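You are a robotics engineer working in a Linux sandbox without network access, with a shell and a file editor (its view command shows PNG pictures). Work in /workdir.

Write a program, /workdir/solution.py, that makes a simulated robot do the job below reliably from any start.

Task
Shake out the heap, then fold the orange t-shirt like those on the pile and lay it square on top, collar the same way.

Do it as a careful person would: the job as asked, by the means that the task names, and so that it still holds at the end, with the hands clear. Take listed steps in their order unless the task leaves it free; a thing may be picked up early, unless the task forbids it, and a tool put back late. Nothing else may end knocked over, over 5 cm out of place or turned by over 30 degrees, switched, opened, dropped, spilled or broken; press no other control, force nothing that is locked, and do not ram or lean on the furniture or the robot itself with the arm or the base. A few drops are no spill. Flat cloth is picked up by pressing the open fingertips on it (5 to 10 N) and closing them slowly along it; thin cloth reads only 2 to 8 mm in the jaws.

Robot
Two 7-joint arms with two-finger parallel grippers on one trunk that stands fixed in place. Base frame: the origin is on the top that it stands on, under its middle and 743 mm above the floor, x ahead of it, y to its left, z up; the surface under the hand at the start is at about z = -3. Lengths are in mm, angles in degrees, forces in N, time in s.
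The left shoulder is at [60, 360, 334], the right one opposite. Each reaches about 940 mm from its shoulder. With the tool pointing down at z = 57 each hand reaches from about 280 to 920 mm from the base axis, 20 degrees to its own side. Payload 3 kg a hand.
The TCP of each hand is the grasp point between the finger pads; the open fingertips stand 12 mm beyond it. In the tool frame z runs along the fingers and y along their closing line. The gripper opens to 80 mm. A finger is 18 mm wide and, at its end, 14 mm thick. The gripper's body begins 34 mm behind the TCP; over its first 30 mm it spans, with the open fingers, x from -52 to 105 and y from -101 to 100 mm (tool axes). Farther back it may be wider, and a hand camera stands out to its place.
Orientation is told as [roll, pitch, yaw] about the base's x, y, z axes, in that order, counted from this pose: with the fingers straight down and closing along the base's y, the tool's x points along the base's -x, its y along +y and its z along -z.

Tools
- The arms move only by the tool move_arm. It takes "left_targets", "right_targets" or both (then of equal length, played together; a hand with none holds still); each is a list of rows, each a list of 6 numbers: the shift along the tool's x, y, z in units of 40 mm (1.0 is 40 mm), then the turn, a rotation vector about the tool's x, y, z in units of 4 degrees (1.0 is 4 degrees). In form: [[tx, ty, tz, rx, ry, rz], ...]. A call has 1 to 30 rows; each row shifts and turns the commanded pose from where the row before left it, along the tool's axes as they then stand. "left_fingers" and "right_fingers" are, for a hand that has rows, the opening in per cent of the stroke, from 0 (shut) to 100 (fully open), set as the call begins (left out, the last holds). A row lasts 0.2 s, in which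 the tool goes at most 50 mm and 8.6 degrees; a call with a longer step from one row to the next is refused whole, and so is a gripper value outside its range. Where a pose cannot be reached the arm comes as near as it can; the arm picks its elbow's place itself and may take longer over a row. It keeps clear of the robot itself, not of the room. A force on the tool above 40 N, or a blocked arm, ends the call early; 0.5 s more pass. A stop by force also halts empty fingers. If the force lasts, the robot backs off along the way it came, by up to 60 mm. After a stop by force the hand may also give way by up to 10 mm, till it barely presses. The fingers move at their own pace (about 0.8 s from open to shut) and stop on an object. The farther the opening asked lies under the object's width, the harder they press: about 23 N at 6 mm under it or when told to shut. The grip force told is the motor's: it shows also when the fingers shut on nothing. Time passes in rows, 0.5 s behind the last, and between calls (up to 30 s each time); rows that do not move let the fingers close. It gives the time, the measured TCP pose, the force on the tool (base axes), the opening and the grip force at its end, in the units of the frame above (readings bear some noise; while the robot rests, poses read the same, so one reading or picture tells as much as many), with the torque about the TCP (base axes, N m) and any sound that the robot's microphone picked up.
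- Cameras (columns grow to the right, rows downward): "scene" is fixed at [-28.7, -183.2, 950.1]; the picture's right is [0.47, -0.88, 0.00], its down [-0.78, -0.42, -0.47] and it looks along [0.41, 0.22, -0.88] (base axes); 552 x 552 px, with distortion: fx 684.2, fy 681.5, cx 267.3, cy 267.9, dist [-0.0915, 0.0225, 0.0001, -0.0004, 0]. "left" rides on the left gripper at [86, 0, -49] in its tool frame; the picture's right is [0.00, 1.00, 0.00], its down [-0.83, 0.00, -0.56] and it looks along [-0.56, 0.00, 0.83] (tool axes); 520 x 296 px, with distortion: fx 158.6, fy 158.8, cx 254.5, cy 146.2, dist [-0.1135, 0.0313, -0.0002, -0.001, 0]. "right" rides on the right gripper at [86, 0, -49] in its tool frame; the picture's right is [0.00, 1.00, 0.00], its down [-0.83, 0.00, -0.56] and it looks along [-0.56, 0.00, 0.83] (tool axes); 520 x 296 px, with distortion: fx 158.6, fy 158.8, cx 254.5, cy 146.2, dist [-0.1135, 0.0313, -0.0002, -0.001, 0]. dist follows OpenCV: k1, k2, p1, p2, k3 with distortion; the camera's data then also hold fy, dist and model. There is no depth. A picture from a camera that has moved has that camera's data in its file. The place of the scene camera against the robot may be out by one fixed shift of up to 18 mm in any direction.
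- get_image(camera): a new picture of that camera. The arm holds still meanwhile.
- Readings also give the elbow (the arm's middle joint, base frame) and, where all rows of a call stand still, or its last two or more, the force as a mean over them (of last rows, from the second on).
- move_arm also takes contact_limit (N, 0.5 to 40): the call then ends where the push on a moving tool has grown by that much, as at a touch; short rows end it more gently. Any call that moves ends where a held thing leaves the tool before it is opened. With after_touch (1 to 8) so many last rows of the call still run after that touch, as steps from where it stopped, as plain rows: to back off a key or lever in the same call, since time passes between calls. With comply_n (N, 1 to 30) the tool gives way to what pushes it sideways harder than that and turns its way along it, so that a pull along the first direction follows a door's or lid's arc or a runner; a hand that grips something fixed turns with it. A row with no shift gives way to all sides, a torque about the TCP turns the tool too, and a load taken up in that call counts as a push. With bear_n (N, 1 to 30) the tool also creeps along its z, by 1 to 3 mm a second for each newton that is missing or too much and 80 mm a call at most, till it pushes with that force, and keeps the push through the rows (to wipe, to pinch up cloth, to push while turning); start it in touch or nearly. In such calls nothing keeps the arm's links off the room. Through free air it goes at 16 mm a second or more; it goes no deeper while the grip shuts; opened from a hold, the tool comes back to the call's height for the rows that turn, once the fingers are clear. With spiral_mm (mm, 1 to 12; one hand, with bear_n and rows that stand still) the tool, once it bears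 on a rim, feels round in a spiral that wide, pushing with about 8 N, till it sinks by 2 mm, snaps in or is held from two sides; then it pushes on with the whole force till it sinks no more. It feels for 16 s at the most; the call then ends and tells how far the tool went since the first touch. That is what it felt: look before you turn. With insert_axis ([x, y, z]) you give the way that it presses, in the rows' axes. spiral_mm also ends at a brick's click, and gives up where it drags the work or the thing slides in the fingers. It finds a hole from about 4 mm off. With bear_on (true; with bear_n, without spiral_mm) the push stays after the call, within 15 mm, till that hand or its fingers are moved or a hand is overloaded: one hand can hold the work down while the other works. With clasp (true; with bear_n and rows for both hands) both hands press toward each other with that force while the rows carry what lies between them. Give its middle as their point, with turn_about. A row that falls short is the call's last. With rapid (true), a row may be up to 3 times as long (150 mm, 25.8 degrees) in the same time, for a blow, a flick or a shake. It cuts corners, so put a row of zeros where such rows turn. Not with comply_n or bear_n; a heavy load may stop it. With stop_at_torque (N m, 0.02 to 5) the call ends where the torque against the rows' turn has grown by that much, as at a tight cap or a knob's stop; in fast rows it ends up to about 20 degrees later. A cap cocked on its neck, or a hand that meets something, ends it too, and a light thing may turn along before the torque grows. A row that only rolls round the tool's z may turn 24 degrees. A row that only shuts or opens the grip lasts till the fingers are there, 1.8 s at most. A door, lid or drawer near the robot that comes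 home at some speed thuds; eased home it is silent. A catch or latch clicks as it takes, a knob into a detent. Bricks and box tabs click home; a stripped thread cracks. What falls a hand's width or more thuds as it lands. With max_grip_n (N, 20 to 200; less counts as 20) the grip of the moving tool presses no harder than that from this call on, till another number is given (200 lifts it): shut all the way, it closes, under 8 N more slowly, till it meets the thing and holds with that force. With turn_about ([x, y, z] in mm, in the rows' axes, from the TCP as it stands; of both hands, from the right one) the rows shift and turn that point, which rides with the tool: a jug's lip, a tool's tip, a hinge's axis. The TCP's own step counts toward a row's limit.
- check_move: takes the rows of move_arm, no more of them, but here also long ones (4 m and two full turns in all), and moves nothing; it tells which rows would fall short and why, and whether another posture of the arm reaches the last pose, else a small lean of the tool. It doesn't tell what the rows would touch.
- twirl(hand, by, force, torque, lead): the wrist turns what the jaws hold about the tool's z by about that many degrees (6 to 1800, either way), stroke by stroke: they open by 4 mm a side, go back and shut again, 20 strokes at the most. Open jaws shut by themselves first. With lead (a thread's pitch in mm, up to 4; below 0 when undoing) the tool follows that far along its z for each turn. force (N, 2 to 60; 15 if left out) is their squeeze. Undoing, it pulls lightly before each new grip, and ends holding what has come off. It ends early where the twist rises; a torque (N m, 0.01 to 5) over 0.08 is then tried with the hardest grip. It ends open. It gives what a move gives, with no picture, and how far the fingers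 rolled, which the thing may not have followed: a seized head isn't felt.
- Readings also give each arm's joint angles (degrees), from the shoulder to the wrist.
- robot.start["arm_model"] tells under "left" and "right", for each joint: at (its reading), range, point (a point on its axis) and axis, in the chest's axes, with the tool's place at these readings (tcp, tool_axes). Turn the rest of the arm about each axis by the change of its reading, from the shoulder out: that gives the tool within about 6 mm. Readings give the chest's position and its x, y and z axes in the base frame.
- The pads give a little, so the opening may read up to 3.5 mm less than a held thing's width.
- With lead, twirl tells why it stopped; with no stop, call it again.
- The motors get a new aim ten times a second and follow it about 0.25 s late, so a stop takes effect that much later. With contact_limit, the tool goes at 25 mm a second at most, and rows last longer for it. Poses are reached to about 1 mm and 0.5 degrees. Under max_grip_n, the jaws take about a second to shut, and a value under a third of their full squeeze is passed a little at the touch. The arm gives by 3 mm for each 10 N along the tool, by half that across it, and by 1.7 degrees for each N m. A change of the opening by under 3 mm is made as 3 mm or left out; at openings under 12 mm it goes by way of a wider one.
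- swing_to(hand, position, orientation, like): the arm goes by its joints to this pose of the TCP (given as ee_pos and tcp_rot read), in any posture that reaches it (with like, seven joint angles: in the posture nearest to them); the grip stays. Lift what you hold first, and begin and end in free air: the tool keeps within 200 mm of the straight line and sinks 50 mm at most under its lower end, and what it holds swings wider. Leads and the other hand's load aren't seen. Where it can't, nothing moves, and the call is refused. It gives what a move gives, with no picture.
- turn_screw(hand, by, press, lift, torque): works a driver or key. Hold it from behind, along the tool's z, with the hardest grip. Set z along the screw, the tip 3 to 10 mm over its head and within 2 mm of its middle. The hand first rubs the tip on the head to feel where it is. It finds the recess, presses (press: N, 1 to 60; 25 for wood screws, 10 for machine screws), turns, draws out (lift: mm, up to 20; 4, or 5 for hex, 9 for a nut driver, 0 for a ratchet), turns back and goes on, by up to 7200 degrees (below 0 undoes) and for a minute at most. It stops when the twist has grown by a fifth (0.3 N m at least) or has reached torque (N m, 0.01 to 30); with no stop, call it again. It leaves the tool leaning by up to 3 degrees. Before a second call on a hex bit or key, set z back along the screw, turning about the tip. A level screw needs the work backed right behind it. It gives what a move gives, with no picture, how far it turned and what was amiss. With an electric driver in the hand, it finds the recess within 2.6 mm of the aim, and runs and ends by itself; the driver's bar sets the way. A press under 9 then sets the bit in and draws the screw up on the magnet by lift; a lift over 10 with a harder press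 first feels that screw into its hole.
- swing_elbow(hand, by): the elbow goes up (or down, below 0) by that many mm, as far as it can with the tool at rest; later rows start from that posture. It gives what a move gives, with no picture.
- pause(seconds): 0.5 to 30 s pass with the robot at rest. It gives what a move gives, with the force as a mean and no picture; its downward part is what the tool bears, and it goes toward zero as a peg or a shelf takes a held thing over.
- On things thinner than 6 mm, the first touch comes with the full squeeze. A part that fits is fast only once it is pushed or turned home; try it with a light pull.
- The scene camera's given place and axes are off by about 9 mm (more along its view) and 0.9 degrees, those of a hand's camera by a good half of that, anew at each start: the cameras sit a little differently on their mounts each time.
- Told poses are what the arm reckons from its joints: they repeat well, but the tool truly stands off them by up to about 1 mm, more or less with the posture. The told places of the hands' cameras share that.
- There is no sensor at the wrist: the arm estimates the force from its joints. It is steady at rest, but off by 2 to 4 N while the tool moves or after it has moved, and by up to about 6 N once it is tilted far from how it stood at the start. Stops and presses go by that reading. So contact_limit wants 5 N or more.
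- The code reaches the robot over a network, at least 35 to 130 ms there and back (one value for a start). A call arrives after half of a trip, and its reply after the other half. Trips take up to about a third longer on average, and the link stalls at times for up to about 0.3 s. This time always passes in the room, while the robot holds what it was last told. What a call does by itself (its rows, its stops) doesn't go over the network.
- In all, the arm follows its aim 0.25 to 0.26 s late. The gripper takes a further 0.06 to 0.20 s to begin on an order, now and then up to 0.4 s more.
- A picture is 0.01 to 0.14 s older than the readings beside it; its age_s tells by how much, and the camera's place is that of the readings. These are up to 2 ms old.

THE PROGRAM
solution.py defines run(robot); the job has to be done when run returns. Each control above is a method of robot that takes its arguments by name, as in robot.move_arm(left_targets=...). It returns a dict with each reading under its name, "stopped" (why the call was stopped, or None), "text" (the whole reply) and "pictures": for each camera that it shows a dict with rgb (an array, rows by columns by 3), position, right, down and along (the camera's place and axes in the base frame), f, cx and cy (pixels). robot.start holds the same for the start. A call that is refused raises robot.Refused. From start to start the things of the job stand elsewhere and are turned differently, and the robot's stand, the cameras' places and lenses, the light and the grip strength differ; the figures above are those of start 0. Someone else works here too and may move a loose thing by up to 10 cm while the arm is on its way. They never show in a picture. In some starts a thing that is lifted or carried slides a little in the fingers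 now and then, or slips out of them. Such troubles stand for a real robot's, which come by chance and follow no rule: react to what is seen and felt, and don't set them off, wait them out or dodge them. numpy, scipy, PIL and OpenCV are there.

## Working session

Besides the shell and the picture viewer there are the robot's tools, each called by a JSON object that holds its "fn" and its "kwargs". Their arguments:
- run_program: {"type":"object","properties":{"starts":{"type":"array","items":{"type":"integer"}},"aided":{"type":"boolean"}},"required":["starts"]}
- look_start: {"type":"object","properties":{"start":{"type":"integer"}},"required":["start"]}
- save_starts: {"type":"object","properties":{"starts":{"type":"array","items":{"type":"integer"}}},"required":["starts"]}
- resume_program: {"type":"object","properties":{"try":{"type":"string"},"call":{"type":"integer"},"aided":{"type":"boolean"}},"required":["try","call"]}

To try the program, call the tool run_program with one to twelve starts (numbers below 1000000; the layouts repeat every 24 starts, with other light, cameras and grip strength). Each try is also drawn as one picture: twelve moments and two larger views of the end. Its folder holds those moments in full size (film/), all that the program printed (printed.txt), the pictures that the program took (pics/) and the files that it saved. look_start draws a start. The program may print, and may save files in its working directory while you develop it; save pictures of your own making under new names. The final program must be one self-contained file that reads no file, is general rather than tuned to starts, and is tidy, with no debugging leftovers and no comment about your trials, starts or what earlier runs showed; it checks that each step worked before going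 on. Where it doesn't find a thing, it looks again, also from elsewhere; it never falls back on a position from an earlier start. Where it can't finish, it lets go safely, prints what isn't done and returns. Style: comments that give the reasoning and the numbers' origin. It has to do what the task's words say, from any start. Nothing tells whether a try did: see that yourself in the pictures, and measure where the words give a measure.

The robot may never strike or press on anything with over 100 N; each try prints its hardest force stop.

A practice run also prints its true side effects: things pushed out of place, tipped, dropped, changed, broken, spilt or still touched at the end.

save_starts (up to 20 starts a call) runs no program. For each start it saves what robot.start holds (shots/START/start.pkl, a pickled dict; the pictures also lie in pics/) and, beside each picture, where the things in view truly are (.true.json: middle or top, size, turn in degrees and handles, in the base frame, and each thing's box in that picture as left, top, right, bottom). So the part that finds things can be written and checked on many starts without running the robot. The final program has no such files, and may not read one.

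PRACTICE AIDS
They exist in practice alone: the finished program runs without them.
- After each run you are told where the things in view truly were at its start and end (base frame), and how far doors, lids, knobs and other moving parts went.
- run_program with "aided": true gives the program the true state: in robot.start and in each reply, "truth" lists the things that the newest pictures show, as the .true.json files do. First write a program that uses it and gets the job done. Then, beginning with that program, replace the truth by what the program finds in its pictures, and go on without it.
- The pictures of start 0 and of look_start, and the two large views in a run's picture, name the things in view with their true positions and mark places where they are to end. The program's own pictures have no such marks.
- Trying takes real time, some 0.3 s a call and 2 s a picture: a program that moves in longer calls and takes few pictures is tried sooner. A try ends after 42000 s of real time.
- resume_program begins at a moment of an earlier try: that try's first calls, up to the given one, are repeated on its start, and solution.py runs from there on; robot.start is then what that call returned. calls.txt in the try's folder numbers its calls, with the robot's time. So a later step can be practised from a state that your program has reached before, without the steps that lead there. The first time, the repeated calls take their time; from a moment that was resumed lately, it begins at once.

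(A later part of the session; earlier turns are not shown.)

View /workdir/view/a.png

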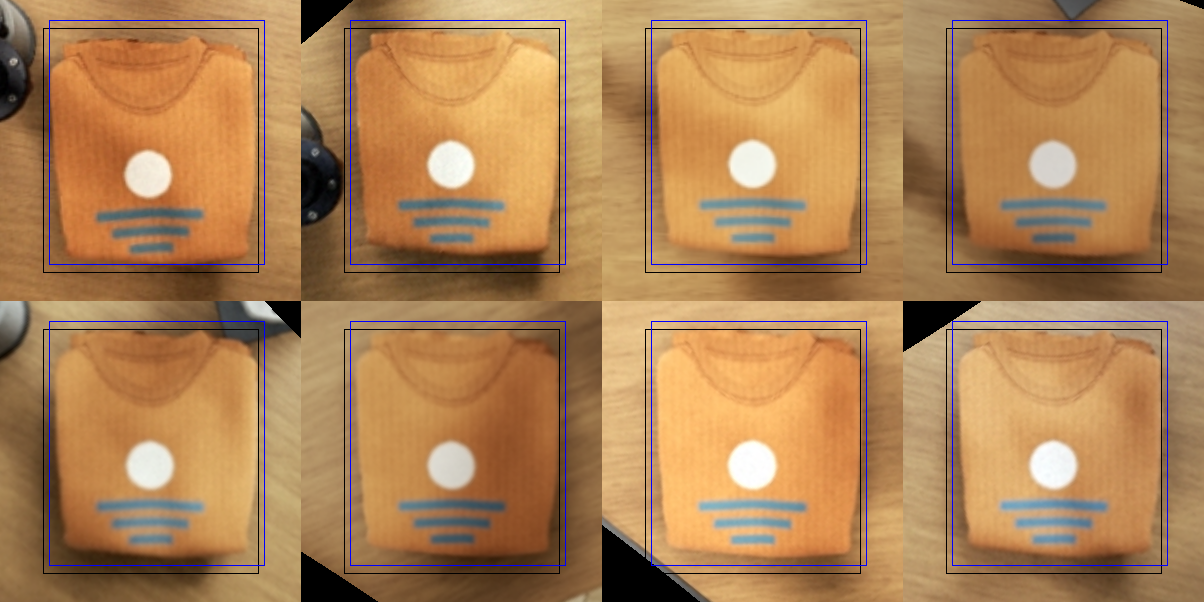

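```bash
cd /workdir && python3 -c "
import json,pickle,glob
for t in json.load(open('shots/23/pics/000_scene.true.json'))['things']: print(t)
"; python3 dev/judge.py $(ls runs/02[345]_*/look*.pkl runs/03[23]_*/look*.pkl) 2>&1 | cut -c1-150 | tail -22; python3 - <<'E'
import sys; sys.path.insert(0,'dev')
from ed import *
between(V,"DISC_X, DISC_RADIUS","def find_print",'''DISC, DISC_RADIUS = np.array([-22, 6]), 23.5  # the print: a white disc over three blue bars
BARS = ((-40, 53), (-57, 37), (-73, 21))      # each bar's x from the disc, and its half length


def print_pattern(local):
    """Weights that add up to 0 on plain cloth and to about 1 on the print."""
    x, y = np.moveaxis(local - DISC, -1, 0)
    disc, ring = np.hypot(x, y) < DISC_RADIUS - 3, (abs(np.hypot(x, y) - 42) < 12) & (x > -15)
    bars = (abs(x + 57) < 22) & (abs(y) < 36 + 0.8 * (x + 57))
    beside = (abs(x + 57) < 30) & (abs(abs(y) - 72) < 12)
    return sum(weight * part / part.sum() for weight, part in
               ((0.25, ring), (-0.25, disc), (0.25, beside), (-0.25, bars)))


''')
between(V,"    local = Grid((-42, 0), 68, 2).xy","    def unlike",'''    local = Grid(DISC - (22, 0), 66, 2).xy
    x, y = np.moveaxis(local - DISC, -1, 0)
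    ink = np.any([np.hypot(x, y) < DISC_RADIUS] + [(abs(x - at) < 4.5) & (abs(y) < half) for at, half in BARS], 0)

''')
E
bash dev/build.sh; cat > dev/t14.py <<'E'
import sys,glob,json; sys.path.insert(0,'/workdir/dev')
from show import *
import geo
n=5
fs=sorted(f for f in glob.glob(f'runs/034_start{n}/pics/*.png') if '/000' not in f); P=[geo.load(f) for f in fs]
cam=HandCamera(P[1:6:2]); v=View(P[6],cam); g=Grid((-204,-64),220,4); o=mean_seen(np.clip([v.on_plane('orange',g.xy,42)],-1.3,.6),.6)
f,s=best_match(g,o-.6,print_pattern,132,320+np.arange(-42,43,6)); print(f.place,s)
E
python3 dev/t14.py
```

```text
{'name': 'orange t-shirt', 'centre': [167.0, 23.0, 33.0], 'corners': [[64.0, 84.0, 2.0], [74.0, -52.0, 1.0], [264.0, 12.0, 62.0], [221.0, 101.0, 31.0]], 'top_z': 102.0, 'own_corners': [[230.0, 4.0, 0.0], [160.0, -2.0, -1.0], [95.0, 93.0, 2.0], [170.0, 67.0, -1.0]], 'lies_open': 0.17, 'neck': [174.0, 53.0, 67.0], 'box': [235, 306, 368, 432]}
{'name': 'folded orange t-shirt', 'centre': [332.0, -363.0, 29.0], 'size': [215.0, 244.0, 21.0], 'yaw': -52.0, 'tilt': 0, 'foot_top_z': [19.0, 40.0], 'box': [12, 516, 189, 558]}
{'name': 'folded orange t-shirt', 'centre': [349.0, -368.0, 8.0], 'size': [215.0, 244.0, 21.0], 'yaw': -55.0, 'tilt': 0, 'foot_top_z': [-4.0, 20.0]}
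023_start239/look01.pkl size 443x202 mid [267. 184.] turn -48 x[41 503] y[-51 418] neck [112. 362.] top 38 open 0.55
023_start239/look02.pkl size 207x210 mid [359.  81.] turn 44 x[213 520] y[-76 233] neck [447.  -0.] top 31 open 0.29
023_start239/look03.pkl size 205x209 mid [364.  57.] turn -32 x[226 516] y[-96 201] neck [476.  16.] top 31 open 0.29
024_start239/look01.pkl size 205x209 mid [296. -56.] turn -6 x[187 409] y[-177 61] neck [415. -43.] top 31 open 0.29
024_start239/look02.pkl size 214x192 mid [ 18. -17.] turn -16 x[-98 142] y[-151 97] neck [126. -26.] top 74 open 0.28
025_start239/look01.pkl size 215x193 mid [ 17. -16.] turn -15 x[-98 141] y[-149 99] neck [123. -15.] top 79 open 0.28
025_start239/look02.pkl size 187x182 mid [ 23. -25.] turn -4 x[-106 134] y[-136 108] neck [101.  42.] top 94 open 0.27
025_start239/look03.pkl size 219x208 mid [ 21. -13.] turn -12 x[-97 134] y[-145 107] neck [117.   4.] top 87 open 0.29
032_start239/look01.pkl size 205x209 mid [364.  57.] turn -32 x[226 516] y[-96 201] neck [476.  16.] top 31 open 0.29
032_start239/look02.pkl size 196x187 mid [325. 346.] turn -43 x[198 479] y[183 483] neck [448. 300.] top 35 open 0.30
033_start239/look01.pkl size 205x209 mid [364.  57.] turn -32 x[226 516] y[-96 201] neck [476.  16.] top 31 open 0.29
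[ -4. -56. 296.] 0.7253886
```

```bash
cd /workdir && python3 - <<'E'
import sys; sys.path.insert(0,'dev')
from ed import *
between(V,"def print_pattern","def find_print",'''PRINT_MIDDLE, PRINT_REACH = DISC - (26, 0), 66


def ink(local):
    x, y = np.moveaxis(local - DISC, -1, 0)
    return np.any([np.hypot(x, y) < DISC_RADIUS] + [(abs(x - at) < 4.5) & (abs(y) < half) for at, half in BARS], 0)


def print_pattern(local):
    """Weights that set the print against the cloth about it."""
    inked = ink(local)
    plain = (abs(local - PRINT_MIDDLE).max(-1) < PRINT_REACH) & ~inked
    return plain / plain.sum() - inked / inked.sum()


''')
sub(V,"its half length\n\n\nPRINT_MIDDLE","its half length\nPRINT_MIDDLE")
between(V,"    local = Grid(DISC - (22, 0), 66, 2).xy","    def unlike",'''    local = Grid(PRINT_MIDDLE, PRINT_REACH, 2).xy

''')
sub(V,"for m in (ink, orange(","for m in (ink(local), orange(")
sub(V,"outside.sum() + print_pattern(local)","outside.sum() + 0.6 * print_pattern(local)")
E
bash dev/build.sh; cat > dev/t14.py <<'E'
import sys,glob,json,re; sys.path.insert(0,'/workdir/dev')
from show import *
import geo
L=pickle.load(open('dev/lay.pkl','rb'))
def go(d):
    n=int(d.split('start')[1])
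    fs=sorted(f for f in glob.glob(d+'/pics/*.png') if '/000' not in f)[:7]; P=[geo.load(f) for f in fs]
    cams={h:HandCamera(P[k:6:2]) for k,h in enumerate(HANDS)}
    views=[View(p,cams[h]) for k,h in enumerate(HANDS) for p in P[k:6:2]]
    table=find_table(views); pile=find_pile(views,table,0); o=Frame(*L[n%24][2:]).offset_of(pile); s='%d:%d,%d'%(n,norm(o[0]),o[1])
    if '034' in d:
        v=View(P[6],cams['left' if 'left' in fs[6] else 'right']); pr=find_print([v],40,pile,110); s+=str(pr and pr.place.round())
    return s
from multiprocessing import Pool
print(*Pool(2).map(go,sorted(glob.glob('runs/00[67]_start*')+glob.glob('runs/034_start*'))))
E
OMP_NUM_THREADS=1 python3 dev/t14.py
```

```text
0:8,0 1:8,0 10:5,0 11:6,0 2:12,0 3:6,0 4:6,0 5:8,0 6:8,0 7:13,0 8:5,0 9:6,10 12:8,0 13:0,0 14:13,-10 15:13,0 16:6,-10 17:8,0 18:13,0 19:8,0 20:8,0 21:8,0 22:13,0 23:6,0 0:8,0[ 529. -571.   34.] 11:6,0[-190.  -76.  290.] 12:8,0[583. 225. 146.] 14:13,-10[-316.  -55.  303.] 15:13,0[-262.  -55.  326.] 16:6,0[-151. -140.  306.] 17:13,0[-201. -164.  322.] 18:13,0[-196. -148.  329.] 22:24,10[-185. -154.  346.] 23:6,0[ 330. -364.   38.] 5:10,0[-207.  -65.  322.] 7:13,0[ 436. -478.   66.]
```

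```bash
cd /workdir && cat dev/t8.py | head -40; grep -E "SWING|swing|READY|CHECK|FOLD" runs/034_start7/log.txt | cut -c1-140 | sed -n '38,52p';  grep -E "SWING" runs/034_start7/log.txt | cut -d' ' -f2- | sort | uniq -c
```

```text
import sys,pickle,re,collections; sys.path.insert(0,'dev')
from sol import *
np.set_printoptions(precision=0,suppress=True,linewidth=200)
def parts(ways):
    ways={h: ways.get(h, PARKED[h][None]) for h in HANDS}
    shapes, slacks = zip(*(arm_shape(hand, way) for hand, way in ways.items()))
    m=lambda L:min(x.min() for x in L)
    return dict(slack=m(slacks),mast_hand=m([gap((a[...,:7,:],r[:7]),(MAST_BALLS[:,:3],MAST_BALLS[:,3])) for a,r in shapes]),mast_arm=m([gap((a[...,7:,:],r[7:]),(MAST_BALLS[:,:3],MAST_BALLS[:,3])) for a,r in shapes]),own=m([gap((at[..., :7, :], r[:7]), (at[..., -4:, :], r[-4:])) for at, r in shapes]),pair=gap(*shapes).min())
D=[]
for s in (26,50,74,98,122): D+=pickle.load(open(f'runs/010_start{s}/cal.pkl','rb'))
print(collections.Counter(re.sub(r'[-\d.]+','#',t)[:150] for W,t in D).most_common(8))
T=collections.defaultdict(lambda:[0,0])
for W,t in D:
    p=parts(W); k=min(p,key=p.get); rest=sorted(p.values())[1]
    if rest<20 or p[k]<-50: continue
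    if k=='slack':
        h=min(W,key=lambda h:arm_shape(h,W[h])[1].min()); r=norm(W[h][-1,:2]-SHOULDER[h][:2])
        k2='turn' if abs(4*(161-abs(wrist_turn(h,W[h])).max())-p[k])<1 else 'bear' if abs(bearing(h,W[h][-1]))>145 else 'near' if r<500 else 'far'
    else: k2=k+str(len(W))*(k=='pair')
    T[k2,int(np.floor(p[k]/10))][t.startswith('every')]+=1
for k in sorted({a for a,b in T}): print('%-10s'%k,*['%4d:%2d/%-3d'%(b*10,T[k,b][1],sum(T[k,b])) for b in range(-5,5)])
T=collections.defaultdict(list)
for W,t in D:
    p=parts(W); k=min(p,key=p.get); rest=sorted(p.values())[1]
    if rest<20 or p[k]<-45 or k!='pair': continue
    ways={h: W.get(h, np.repeat(PARKED[h][None],10,0)) for h in HANDS}
    (a,ra),(b,rb)=[arm_shape(h,w)[0] for h,w in ways.items()]
    d=norm(a[:,:,None]-b[:,None])-ra[:,None]-rb; n,i,j=np.unravel_index(d.argmin(),d.shape)
    T[tuple(sorted((int(i),int(j))))].append((round(float(d.min())),t.startswith('every')))
for k,v in sorted(T.items()):
    if len(v)>6: print(k,'ok',np.percentile([m for m,o in v if o] or [999],[0,20]),sum(o for m,o in v),'fail',np.percentile([m for m,o in v if not o] or [-999],[80,100]),sum(not o for m,o in v))
[50s] SWING left [  54.  -232.   124.  -106.4  -17.    -0.6] it found no way there; nothing moved
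[51s] swing left [ 50. 150. 480. -87.   0.   0.] 55.5 [89.8, -63.2, 1.4, 144.9, 1.3, 98.6, 3.6] None
[51s] SWING left [  54.  -232.   124.  -106.4  -17.    -0.6] it found no way there; nothing moved
[51s] SWING left [  54.  -232.   124.  -106.4  -17.    -0.6] it found no way there; nothing moved
[52s] swing left [ 50. 150. 480. -87.   0.   0.] 56.5 [89.8, -63.3, 1.4, 144.9, 1.3, 98.6, 3.6] None
[52s] SWING left [  54.  -232.   124.  -106.4  -17.    -0.6] it found no way there; nothing moved
[52s] SWING left [  54.  -232.   124.  -105.5  -17.    -0.7] it found no way there; nothing moved
[53s] swing left [ 50. 150. 480. -87.   0.   0.] 57.6 [89.8, -63.3, 1.4, 144.9, 1.3, 98.6, 3.6] None
[53s] SWING left [  54.  -232.   124.  -105.5  -17.    -0.7] it found no way there; nothing moved
[53s] SWING left [  54.  -232.   124.  -105.5  -17.    -0.7] it found no way there; nothing moved
[54s] swing left [ 50. 150. 480. -87.   0.   0.] 58.6 [89.8, -63.3, 1.4, 144.9, 1.3, 98.6, 3.6] None
[54s] SWING left [  54.  -232.   124.  -105.5  -17.    -0.7] it found no way there; nothing moved
[57s] swing left [400. 480. 400.   0.   0.   0.] 62.6 [-18.7, -36.0, -0.6, 142.7, -0.3, 73.2, -19.3] None
[58s] SWING left [  54.  -232.   124.  -105.5  -17.    -0.7] it found no way there; nothing moved
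[61s] swing left [ 50. 150. 480. -87.   0.   0.] 66.5 [89.7, -63.7, 1.5, 145.1, 1.2, 98.4, 3.9] None
     40 SWING left [  54.  -232.   124.  -105.5  -17.    -0.7] it found no way there; nothing moved
     20 SWING left [  54.  -232.   124.  -106.4  -17.    -0.6] it found no way there; nothing moved
```

```bash
cd /workdir && cat > dev/e15.py <<'E'
def run(robot):
    rng=np.random.default_rng(startno()); arms=Arms(robot); D=[]; t0=time.time()
    def sample(kind):
        h=HANDS[rng.integers(2)]; z=rng.choice([150,150,150,250,350,480]); tilt=lambda s:rng.normal(0,s,2)
        if kind<2:
            a=rng.uniform(-180,180); H=hold(abreast(rng.uniform((150,-400),(720,400)),a,rng.uniform(150,340)),z,a,rng.choice([0,0,-15,5])); H[:,3:]+=rng.normal(0,6,(2,3))
            if kind==1 and rng.random()<.5: H[0]=turned_round(H[0])
            return {h:H[0],OTHER[h]:H[1]},6
        if kind==2: 
            W={h:pose(SHOULDER[OTHER[h]][:2]+rng.uniform(120,300)*heading(SIDE[h]*rng.uniform(-20,110)),z,rng.uniform(0,360),*tilt(12))}
            if rng.random()<.6: W[OTHER[h]]=pose(SHOULDER[OTHER[h]][:2]+rng.uniform(300,650)*heading(SIDE[h]*rng.uniform(-40,50)),z,rng.uniform(0,360))
            return W,6
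        if kind==3: return {h:pose(rng.uniform(80,220)*heading(rng.uniform(-170,170)),z,rng.uniform(0,360),*tilt(18))},(1 if h=='left' else 4)
        if kind==4: return {h:pose(SHOULDER[h][:2]+rng.uniform(120,340)*heading(-SIDE[h]*rng.uniform(-20,160)),z,rng.uniform(0,360),*tilt(18))},None
        a=rng.uniform(90,150); H=hold(abreast(rng.uniform((-170,-260),(150,-100)),a,180),rng.uniform(180,480),a); H[:,3:]+=rng.normal(0,14,(2,3))
        l=H[1:]; l=l+rng.uniform(.3,1)*(through_gap('left',l)-l)
        return {'right':leaned('right',H[:1])[0],'left':l[0]},None
    k=0
    while time.time()-t0<600:
        kind=k%6; k+=1
        for _ in range(3000):
            W,which=sample(kind); W={h:unwound(h,w) for h,w in W.items()}; c=np.ravel(clearances(W))
            if 10<c.min()<55 and (which is None or c.argmin()==which) and all(underside(w)[...,2].min()>125 for w in W.values()): break
        try: arms.travel(W)
        except Trouble: D.append((kind,W,None,'NOSWING')); continue
        here={h:arms.pose(h) for h in HANDS}; J={h:arms.reading[h+'_joint angles'] for h in HANDS}
        for ray in range(14):
            ds=[{h:np.r_[unit(rng.normal(size=3))*110,rng.normal(0,12,3)]*(h in W and rng.random()<.8) for h in HANDS} for _ in range(3 if ray%2 else 1)]
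            d=min(ds,key=lambda d:least(clearances({h:(here[h]+d[h]/2)[None] for h in HANDS})))
            drop=130*(ray%3==0 and max(w[0,2] for w in W.values())<160)
            ways={h:raised(here[h],-drop*(h in W))+np.linspace(0,1,24)[:,None]*d[h]*[1,1,not drop,1,1,1] for h in HANDS}
            try: t=robot.check_move(**{h+'_targets':arms.rows(h,ways[h]) for h in W})['text']
            except robot.Refused as e: continue
            D.append((kind,ways,J,t))
    pickle.dump(D,open('cal.pkl','wb')); pickle.dump(robot.start['arm_model'],open('arm.pkl','wb')); print(len(D))
E
bash dev/build.sh dev/hook.py dev/e15.py
```

```text
(no output)
```

{"fn": "run_program", "kwargs": {"starts": [5,11,14,15,16,17,18,22], "aided": true}}

```text
start 5: the program ran to its end; ended at 595 s after 1124 calls; force stops 0; side effects: none; picture: runs/035_start5/film.png
truly, at the start (base frame, mm): orange t-shirt middle [223.0, 96.0, 33.0], its own corners (two of the hem, then the upper outer ends) [[202.0, 34.0, -1.0], [198.0, 104.0, -1.0], [296.0, 166.0, 1.0], [267.0, 92.0, -2.0]], the middle of its top edge [253.0, 88.0, 66.0], 17% lying open
truly, at the end (base frame, mm): orange t-shirt middle [224.0, 91.0, 30.0], its own corners (two of the hem, then the upper outer ends) [[202.0, 35.0, -1.0], [198.0, 104.0, -1.0], [297.0, 167.0, 1.0], [267.0, 92.0, -2.0]], the middle of its top edge [262.0, 63.0, 53.0], 18% lying open
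893

start 11: the program ran to its end; ended at 644 s after 1060 calls; force stops 0; side effects: none; picture: runs/035_start11/film.png
truly, at the start (base frame, mm): orange t-shirt middle [330.0, 77.0, 29.0], its own corners (two of the hem, then the upper outer ends) [[277.0, 39.0, -5.0], [314.0, 98.0, -5.0], [430.0, 91.0, -2.0], [363.0, 47.0, -6.0]], the middle of its top edge [349.0, 53.0, 62.0], 17% lying open
truly, at the end (base frame, mm): orange t-shirt middle [330.0, 77.0, 29.0], its own corners (two of the hem, then the upper outer ends) [[277.0, 39.0, -5.0], [314.0, 98.0, -5.0], [430.0, 91.0, -2.0], [363.0, 47.0, -6.0]], the middle of its top edge [349.0, 53.0, 62.0], 17% lying open
810

start 14: the program ran to its end; ended at 614 s after 1166 calls; force stops 0; side effects: none; picture: runs/035_start14/film.png
truly, at the start (base frame, mm): orange t-shirt middle [139.0, 68.0, 31.0], its own corners (two of the hem, then the upper outer ends) [[104.0, 14.0, -3.0], [117.0, 82.0, -3.0], [228.0, 117.0, 0.0], [181.0, 52.0, -4.0]], the middle of its top edge [166.0, 53.0, 64.0], 17% lying open
truly, at the end (base frame, mm): orange t-shirt middle [139.0, 68.0, 31.0], its own corners (two of the hem, then the upper outer ends) [[104.0, 14.0, -3.0], [117.0, 82.0, -3.0], [228.0, 117.0, 0.0], [181.0, 52.0, -4.0]], the middle of its top edge [166.0, 53.0, 64.0], 17% lying open
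908

start 15: the program ran to its end; ended at 613 s after 1215 calls; force stops 0; side effects: none; picture: runs/035_start15/film.png
truly, at the start (base frame, mm): orange t-shirt middle [200.0, 131.0, 32.0], its own corners (two of the hem, then the upper outer ends) [[155.0, 84.0, -2.0], [180.0, 148.0, -2.0], [295.0, 163.0, 1.0], [238.0, 108.0, -2.0]], the middle of its top edge [223.0, 111.0, 65.0], 17% lying open
truly, at the end (base frame, mm): orange t-shirt middle [200.0, 131.0, 32.0], its own corners (two of the hem, then the upper outer ends) [[155.0, 84.0, -2.0], [180.0, 148.0, -2.0], [295.0, 163.0, 1.0], [238.0, 108.0, -2.0]], the middle of its top edge [223.0, 111.0, 65.0], 17% lying open
954

start 16: the program ran to its end; ended at 611 s after 1172 calls; force stops 0; side effects: none; picture: runs/035_start16/film.png
truly, at the start (base frame, mm): orange t-shirt middle [265.0, 100.0, 29.0], its own corners (two of the hem, then the upper outer ends) [[253.0, 36.0, -5.0], [239.0, 104.0, -5.0], [328.0, 179.0, -2.0], [309.0, 101.0, -5.0]], the middle of its top edge [296.0, 96.0, 62.0], 17% lying open
truly, at the end (base frame, mm): orange t-shirt middle [265.0, 100.0, 29.0], its own corners (two of the hem, then the upper outer ends) [[253.0, 36.0, -5.0], [239.0, 104.0, -5.0], [328.0, 179.0, -2.0], [309.0, 101.0, -5.0]], the middle of its top edge [296.0, 96.0, 62.0], 17% lying open; folded orange t-shirt middle [-156.0, -139.0, 25.0], turned -144.0 degrees; folded orange t-shirt middle [-161.0, -156.0, 4.0], turned -147.0 degrees
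922

start 17: the program ran to its end; ended at 648 s after 1041 calls; force stops 0; side effects: none; picture: runs/035_start17/film.png
truly, at the start (base frame, mm): orange t-shirt middle [299.0, 53.0, 30.0], its own corners (two of the hem, then the upper outer ends) [[261.0, 1.0, -4.0], [277.0, 68.0, -4.0], [389.0, 99.0, -2.0], [340.0, 36.0, -5.0]], the middle of its top edge [325.0, 36.0, 63.0], 17% lying open
truly, at the end (base frame, mm): orange t-shirt middle [299.0, 53.0, 30.0], its own corners (two of the hem, then the upper outer ends) [[261.0, 1.0, -4.0], [277.0, 68.0, -4.0], [389.0, 99.0, -2.0], [340.0, 36.0, -5.0]], the middle of its top edge [325.0, 36.0, 63.0], 17% lying open
797

start 18: the program ran to its end; ended at 611 s after 1143 calls; force stops 0; side effects: none; picture: runs/035_start18/film.png
truly, at the start (base frame, mm): orange t-shirt middle [296.0, 52.0, 31.0], its own corners (two of the hem, then the upper outer ends) [[289.0, -12.0, -3.0], [270.0, 54.0, -3.0], [352.0, 137.0, 0.0], [340.0, 58.0, -3.0]], the middle of its top edge [326.0, 51.0, 64.0], 17% lying open
truly, at the end (base frame, mm): orange t-shirt middle [296.0, 52.0, 31.0], its own corners (two of the hem, then the upper outer ends) [[289.0, -12.0, -3.0], [270.0, 54.0, -3.0], [352.0, 137.0, 0.0], [340.0, 58.0, -3.0]], the middle of its top edge [326.0, 51.0, 64.0], 17% lying open
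919

start 22: the program ran to its end; ended at 623 s after 1115 calls; force stops 0; side effects: none; picture: runs/035_start22/film.png
truly, at the start (base frame, mm): orange t-shirt middle [214.0, 36.0, 31.0], its own corners (two of the hem, then the upper outer ends) [[211.0, -29.0, -3.0], [188.0, 37.0, -3.0], [266.0, 123.0, -1.0], [258.0, 44.0, -4.0]], the middle of its top edge [245.0, 36.0, 64.0], 17% lying open
truly, at the end (base frame, mm): orange t-shirt middle [214.0, 36.0, 31.0], its own corners (two of the hem, then the upper outer ends) [[211.0, -29.0, -3.0], [188.0, 37.0, -3.0], [266.0, 123.0, -1.0], [258.0, 44.0, -4.0]], the middle of its top edge [245.0, 36.0, 64.0], 17% lying open; folded orange t-shirt middle [-186.0, -156.0, 27.0], turned -104.0 degrees; folded orange t-shirt middle [-178.0, -165.0, 6.0], turned -107.0 degrees
879
```

```bash
cd /workdir && cat > dev/t15.py <<'E'
import sys,pickle,re,collections,glob; sys.path.insert(0,'dev')
from sol import *
np.set_printoptions(precision=0,suppress=True,linewidth=200)
D=sum((pickle.load(open(f,'rb')) for f in glob.glob('runs/035_*/cal.pkl')),[])
N='jointL mastL selfL jointR mastR selfR arms'.split()
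S=[]  # kind, ways, J, first failing row, reason
for kind,W,J,t in D:
    if J is None: continue
    m=[(int(a),h,b) for h,a,b in re.findall(r'(left|right) hand would fall short: [^(]*\(row (\d+): ([^;]*);',t)]
    S.append((kind,W,J,*((min(m)[0]-1,min(m)[1],min(m)[2]) if m else (99,'','ok'))))
if __name__=='__main__':
    print(collections.Counter((k,J is None) for k,W,J,t in D))
    T=collections.defaultdict(list)
    for kind,W,J,r,h,why in S:
        if 0<r<99:
            c=np.array(clearances(W))[:,r-1:r+1].mean(1); T[why[-22:],N[c.argmin()][:4]].append(c.min())
    for k,v in sorted(T.items()):
        if len(v)>12: print(k,len(v),np.percentile(v,[5,25,50,75,95]))
    print(pickle.load(open('runs/035_start5/arm.pkl','rb'))['right'])
    J=np.array([s[2][h] for s in S[::14] for h in HANDS]); print(np.percentile(J,[2,16,50,84,98],axis=0))
E
python3 dev/t15.py
```

```text
Counter({(4, False): 1344, (3, False): 1246, (5, False): 1176, (1, False): 1148, (2, False): 1050, (0, False): 1022, (0, True): 30, (2, True): 25, (1, True): 20, (5, True): 11, (3, True): 9, (4, True): 1})
(" meet the robot's body", 'arms') 153 [-42. -23.  -5.   4.  26.]
(" meet the robot's body", 'join') 154 [-60. -34. -26. -12.  -1.]
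(" meet the robot's body", 'mast') 658 [-35. -25. -18. -12.   5.]
(" meet the robot's body", 'self') 135 [-35. -22. -15.  -9.  -1.]
('(1 is at the shoulder)', 'join') 177 [-68. -42. -34. -24.  -7.]
('(1 is at the shoulder)', 'self') 37 [-35. -22. -13.  -5.   2.]
('the arm is stretched', 'arms') 57 [-96. -67. -46. -29. -15.]
('the arm is stretched', 'join') 84 [-16. -13. -11. -10.  -8.]
('uld meet the other arm', 'arms') 806 [-48. -23.  -1.  19.  40.]
('uld meet the other arm', 'join') 25 [-76. -30. -14.   7.  25.]
{'at': [36.41, 12.51, 4.8, 96.68, -1.09, 70.93, 41.51], 'range': [[-164.0, 164.0], [-99.0, 99.0], [-164.0, 164.0], [6.0, 174.0], [-164.0, 164.0], [-33.0, 179.0], [-209.0, 119.0]], 'point': [[60.0, -360.0, 0.0], [60.0, -360.0, 0.0], [115.1, -319.4, 308.5], [175.6, -266.2, 290.7], [468.7, -9.2, 242.7], [468.7, -9.2, 242.7], [534.6, 48.9, 135.6]], 'axis': [[0.0, 0.0, 1.0], [-0.5936, 0.8047, 0.0], [0.1743, 0.1285, 0.9763], [-0.6573, 0.7534, 0.0181], [0.7079, 0.6255, -0.328], [-0.6621, 0.7494, 0.0001], [-0.001, -0.0007, -1.0]], 'slides': [False, False, False, False, False, False, False], 'tcp': [534.5, 48.9, 35.6], 'tool_axes': [[-1.0, 0.0008, 0.001], [0.0008, 1.0, -0.0007], [-0.001, -0.0007, -1.0]]}
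[[ -23.  -76.  -20.   77.  -22.   17. -154.]
 [ -18.  -43.   -4.  111.   -6.   39. -111.]
 [  51.  -18.   -0.  143.   -0.   71.  -19.]
 [ 100.   15.   10.  160.   11.   85.   72.]
 [ 136.   42.   32.  170.   32.  109.  116.]]
```

```bash
cd /workdir && cat > dev/t16.py <<'E'
from t15 import *
from scipy.special import logsumexp
X={h:[] for h in HANDS}; Y=[]
rng=np.random.default_rng(0)
for kind,W,J,r,h,why in S:
    if 0<r<99 and 'meet' in why:
        for k in HANDS: X[k].append(W[k][r-1:r+1].mean(0))
        Y.append(1)
    elif r>3:
        c=np.array(clearances(W))[[1,2,4,5,6],:min(r,24)].min(0); i=c.argmin()
        if c[i]<25:
            for k in HANDS: X[k].append(W[k][i])
            Y.append(0)
X={h:np.array(v) for h,v in X.items()}; Y=np.array(Y)>0; print(Y.sum(),(~Y).sum())
MIR=int(sys.argv[1])
F={}
for h in HANDS:
    p=X[h]; ax=tool_axes(p); e,w=elbow_and_wrist(h,p); s=np.broadcast_to(SHOULDER[h],e.shape)
    off=unit(w-(p[:,:3]-HAND_LENGTH*ax[...,2])); lat=np.cross(ax[...,2],off)*(SIDE[h] if MIR else 1)
    lat2=unit(np.cross(e-s,w-e))
    def fr(a,b,l): u=unit(b-a); return np.stack([u,l,np.cross(u,l)*(SIDE[h] if MIR else 1)],-1)
    F[h]=[(p[:,:3],ax),(w,fr(w,e,lat)),(s,fr(s,e,lat2*(SIDE[h] if MIR else 1))),(s,np.broadcast_to(np.eye(3),ax.shape))]
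B0=np.array([[0,0,-5,35],[0,-65,-70,45],[0,65,-70,45],[0,0,-70,50],[80,0,-60,35],[0,0,-140,55],[0,0,-220,60],[0,40,-140,40],[0,-40,-140,40],
 [0,0,0,60],[0,60,0,50],[0,-60,0,50],[110,30,0,60],[200,0,0,65],[300,0,0,70],
 [327,0,0,100],[163,0,0,90],[0,0,0,70],[0,60,0,60],[0,-60,0,60],[0,0,-140,75],[0,0,-280,85]],float)
L=np.array([0]*9+[1]*6+[2]*5+[3]*2)
def gaps(q,soft):
    B=q[:B0.size].reshape(-1,4); rm,ra,mx=q[B0.size:]
    A={h:np.float32(np.stack([F[h][l][0]+F[h][l][1]@b[:3] for l,b in zip(L,B)],1)) for h in HANDS}; r=np.float32(B[:,3])
    def d(a,ra,b,rb): return (np.sqrt(np.abs((a*a).sum(-1)[...,None]+(b*b).sum(-1)[...,None,:]-2*a@np.swapaxes(b,-1,-2)))-ra[:,None]-rb).reshape(len(Y),-1)
    M=np.float32(MAST_BALLS+[mx,0,0,rm])
    G=np.hstack([d(A['left'],r,A['right'],r+np.float32(ra))]+[d(A[h],r,M[:,:3],M[:,3]) for h in HANDS]+[d(A[h][:,:12],r[:12],A[h][:,-6:],r[-6:]) for h in HANDS])
    m=G.min(1)
    if not soft: return m
    w=np.exp(np.maximum((m[:,None]-G)/soft,-30)); return (w*G).sum(1)/w.sum(1)
q0=np.r_[B0.ravel(),-10,10,0]; q=q0
for soft in (5,2):
    def res(q): g=gaps(q,soft); return np.r_[np.where(Y,g,np.minimum(g,0)),(q-q0)*.3]
    q=optimize.least_squares(res,q,jac=lambda q:optimize.approx_fprime(q,res,.5),loss='soft_l1',f_scale=6,max_nfev=14).x
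print(np.c_[L,q[:B0.size].reshape(-1,4)].round().tolist(),q[B0.size:]); g=gaps(q,0); print(np.percentile(g[Y],[5,25,50,75,95,99]),np.percentile(g[~Y],[1,5]))
E
export OMP_NUM_THREADS=1 OPENBLAS_NUM_THREADS=1; (python3 dev/t16.py 0 > /tmp/o0 2>&1 &  python3 dev/t16.py 1 >/tmp/o1 2>&1; wait); cat /tmp/o0 /tmp/o1
```

```text
1949 2917
[[0.0, -25.0, -18.0, 3.0, 27.0], [0.0, -0.0, -85.0, -67.0, 37.0], [0.0, 4.0, 84.0, -71.0, 37.0], [0.0, -67.0, -3.0, -72.0, 25.0], [0.0, 90.0, 2.0, -84.0, 36.0], [0.0, -34.0, 41.0, -13.0, 18.0], [0.0, -18.0, 1.0, -237.0, 43.0], [0.0, -4.0, 60.0, -162.0, 35.0], [0.0, -24.0, -111.0, -134.0, 9.0], [1.0, 14.0, 44.0, 19.0, 23.0], [1.0, 22.0, 139.0, 4.0, 28.0], [1.0, 36.0, -133.0, 2.0, 27.0], [1.0, 127.0, 150.0, 51.0, 32.0], [1.0, 125.0, -67.0, 44.0, 26.0], [1.0, 299.0, -18.0, 35.0, 38.0], [2.0, 210.0, 20.0, 145.0, 113.0], [2.0, 139.0, 63.0, 11.0, 60.0], [2.0, -12.0, 4.0, 34.0, 91.0], [2.0, 14.0, 100.0, -12.0, 69.0], [2.0, 7.0, -134.0, -33.0, 39.0], [3.0, 11.0, 4.0, -107.0, 77.0], [3.0, -9.0, 2.0, -226.0, 121.0]] [-25. -29.  -5.]
[-16.  -4.   2.  11.  28.  40.] [-24. -12.]
1949 2917
[[0.0, -33.0, -15.0, 16.0, 19.0], [0.0, -1.0, -83.0, -52.0, 33.0], [0.0, 2.0, 79.0, -49.0, 33.0], [0.0, -43.0, 16.0, -59.0, 21.0], [0.0, 92.0, 2.0, -62.0, 27.0], [0.0, -62.0, -1.0, -119.0, 20.0], [0.0, -8.0, 2.0, -243.0, 46.0], [0.0, 5.0, 79.0, -145.0, 29.0], [0.0, -0.0, -86.0, -139.0, 25.0], [1.0, 41.0, -51.0, 61.0, 22.0], [1.0, 12.0, 120.0, 101.0, 16.0], [1.0, 36.0, -131.0, -5.0, 22.0], [1.0, 98.0, 100.0, 145.0, 19.0], [1.0, 161.0, -100.0, 10.0, 25.0], [1.0, 236.0, 5.0, 22.0, 29.0], [2.0, 318.0, -112.0, -8.0, 40.0], [2.0, 177.0, -60.0, -40.0, 30.0], [2.0, -26.0, -3.0, 40.0, 86.0], [2.0, -46.0, 124.0, -29.0, 34.0], [2.0, 23.0, -108.0, -19.0, 56.0], [3.0, 20.0, 3.0, -155.0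, 74.0], [3.0, -7.0, -1.0, -241.0, 120.0]] [-20. -23.  -7.]
[-14.  -3.   2.   9.  25.  35.] [-26. -13.]
```

```bash
cd /workdir && wc -l src/*.py dev/*.py
```

```text
   135 src/10_base.py
   274 src/20_arms.py
   222 src/30_vision.py
   178 src/35_shirt.py
   452 src/40_plan.py
   381 src/50_job.py
    18 dev/col.py
    24 dev/dry.py
     1 dev/dry0.py
    19 dev/e1.py
    20 dev/e10.py
     8 dev/e11.py
    22 dev/e12.py
    24 dev/e13.py
    22 dev/e14.py
    35 dev/e15.py
    50 dev/e2.py
    22 dev/e3.py
    19 dev/e4.py
    40 dev/e5.py
    49 dev/e6.py
    43 dev/e7.py
    35 dev/e8.py
    24 dev/e9.py
     5 dev/ed.py
    38 dev/fake.py
    25 dev/fing.py
    27 dev/geo.py
    65 dev/hook.py
     9 dev/judge.py
    60 dev/lib0.py
    38 dev/lib1.py
    20 dev/mos.py
    10 dev/orth.py
    10 dev/pw.py
    10 dev/rows.py
    22 dev/sheet.py
    40 dev/show.py
    12 dev/sim.py
    48 dev/simhook.py
    18 dev/simshow.py
     9 dev/snaps.py
  1642 dev/sol.py
     9 dev/st.py
    27 dev/t1.py
    17 dev/t10.py
    16 dev/t11.py
    10 dev/t12.py
    17 dev/t13.py
    15 dev/t14.py
    20 dev/t15.py
    40 dev/t16.py
    25 dev/t2.py
    26 dev/t3.py
    11 dev/t4.py
    17 dev/t5.py
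    17 dev/t6.py
     7 dev/t7.py
    31 dev/t8.py
     7 dev/t9.py
    17 dev/tile.py
  4554 total
```

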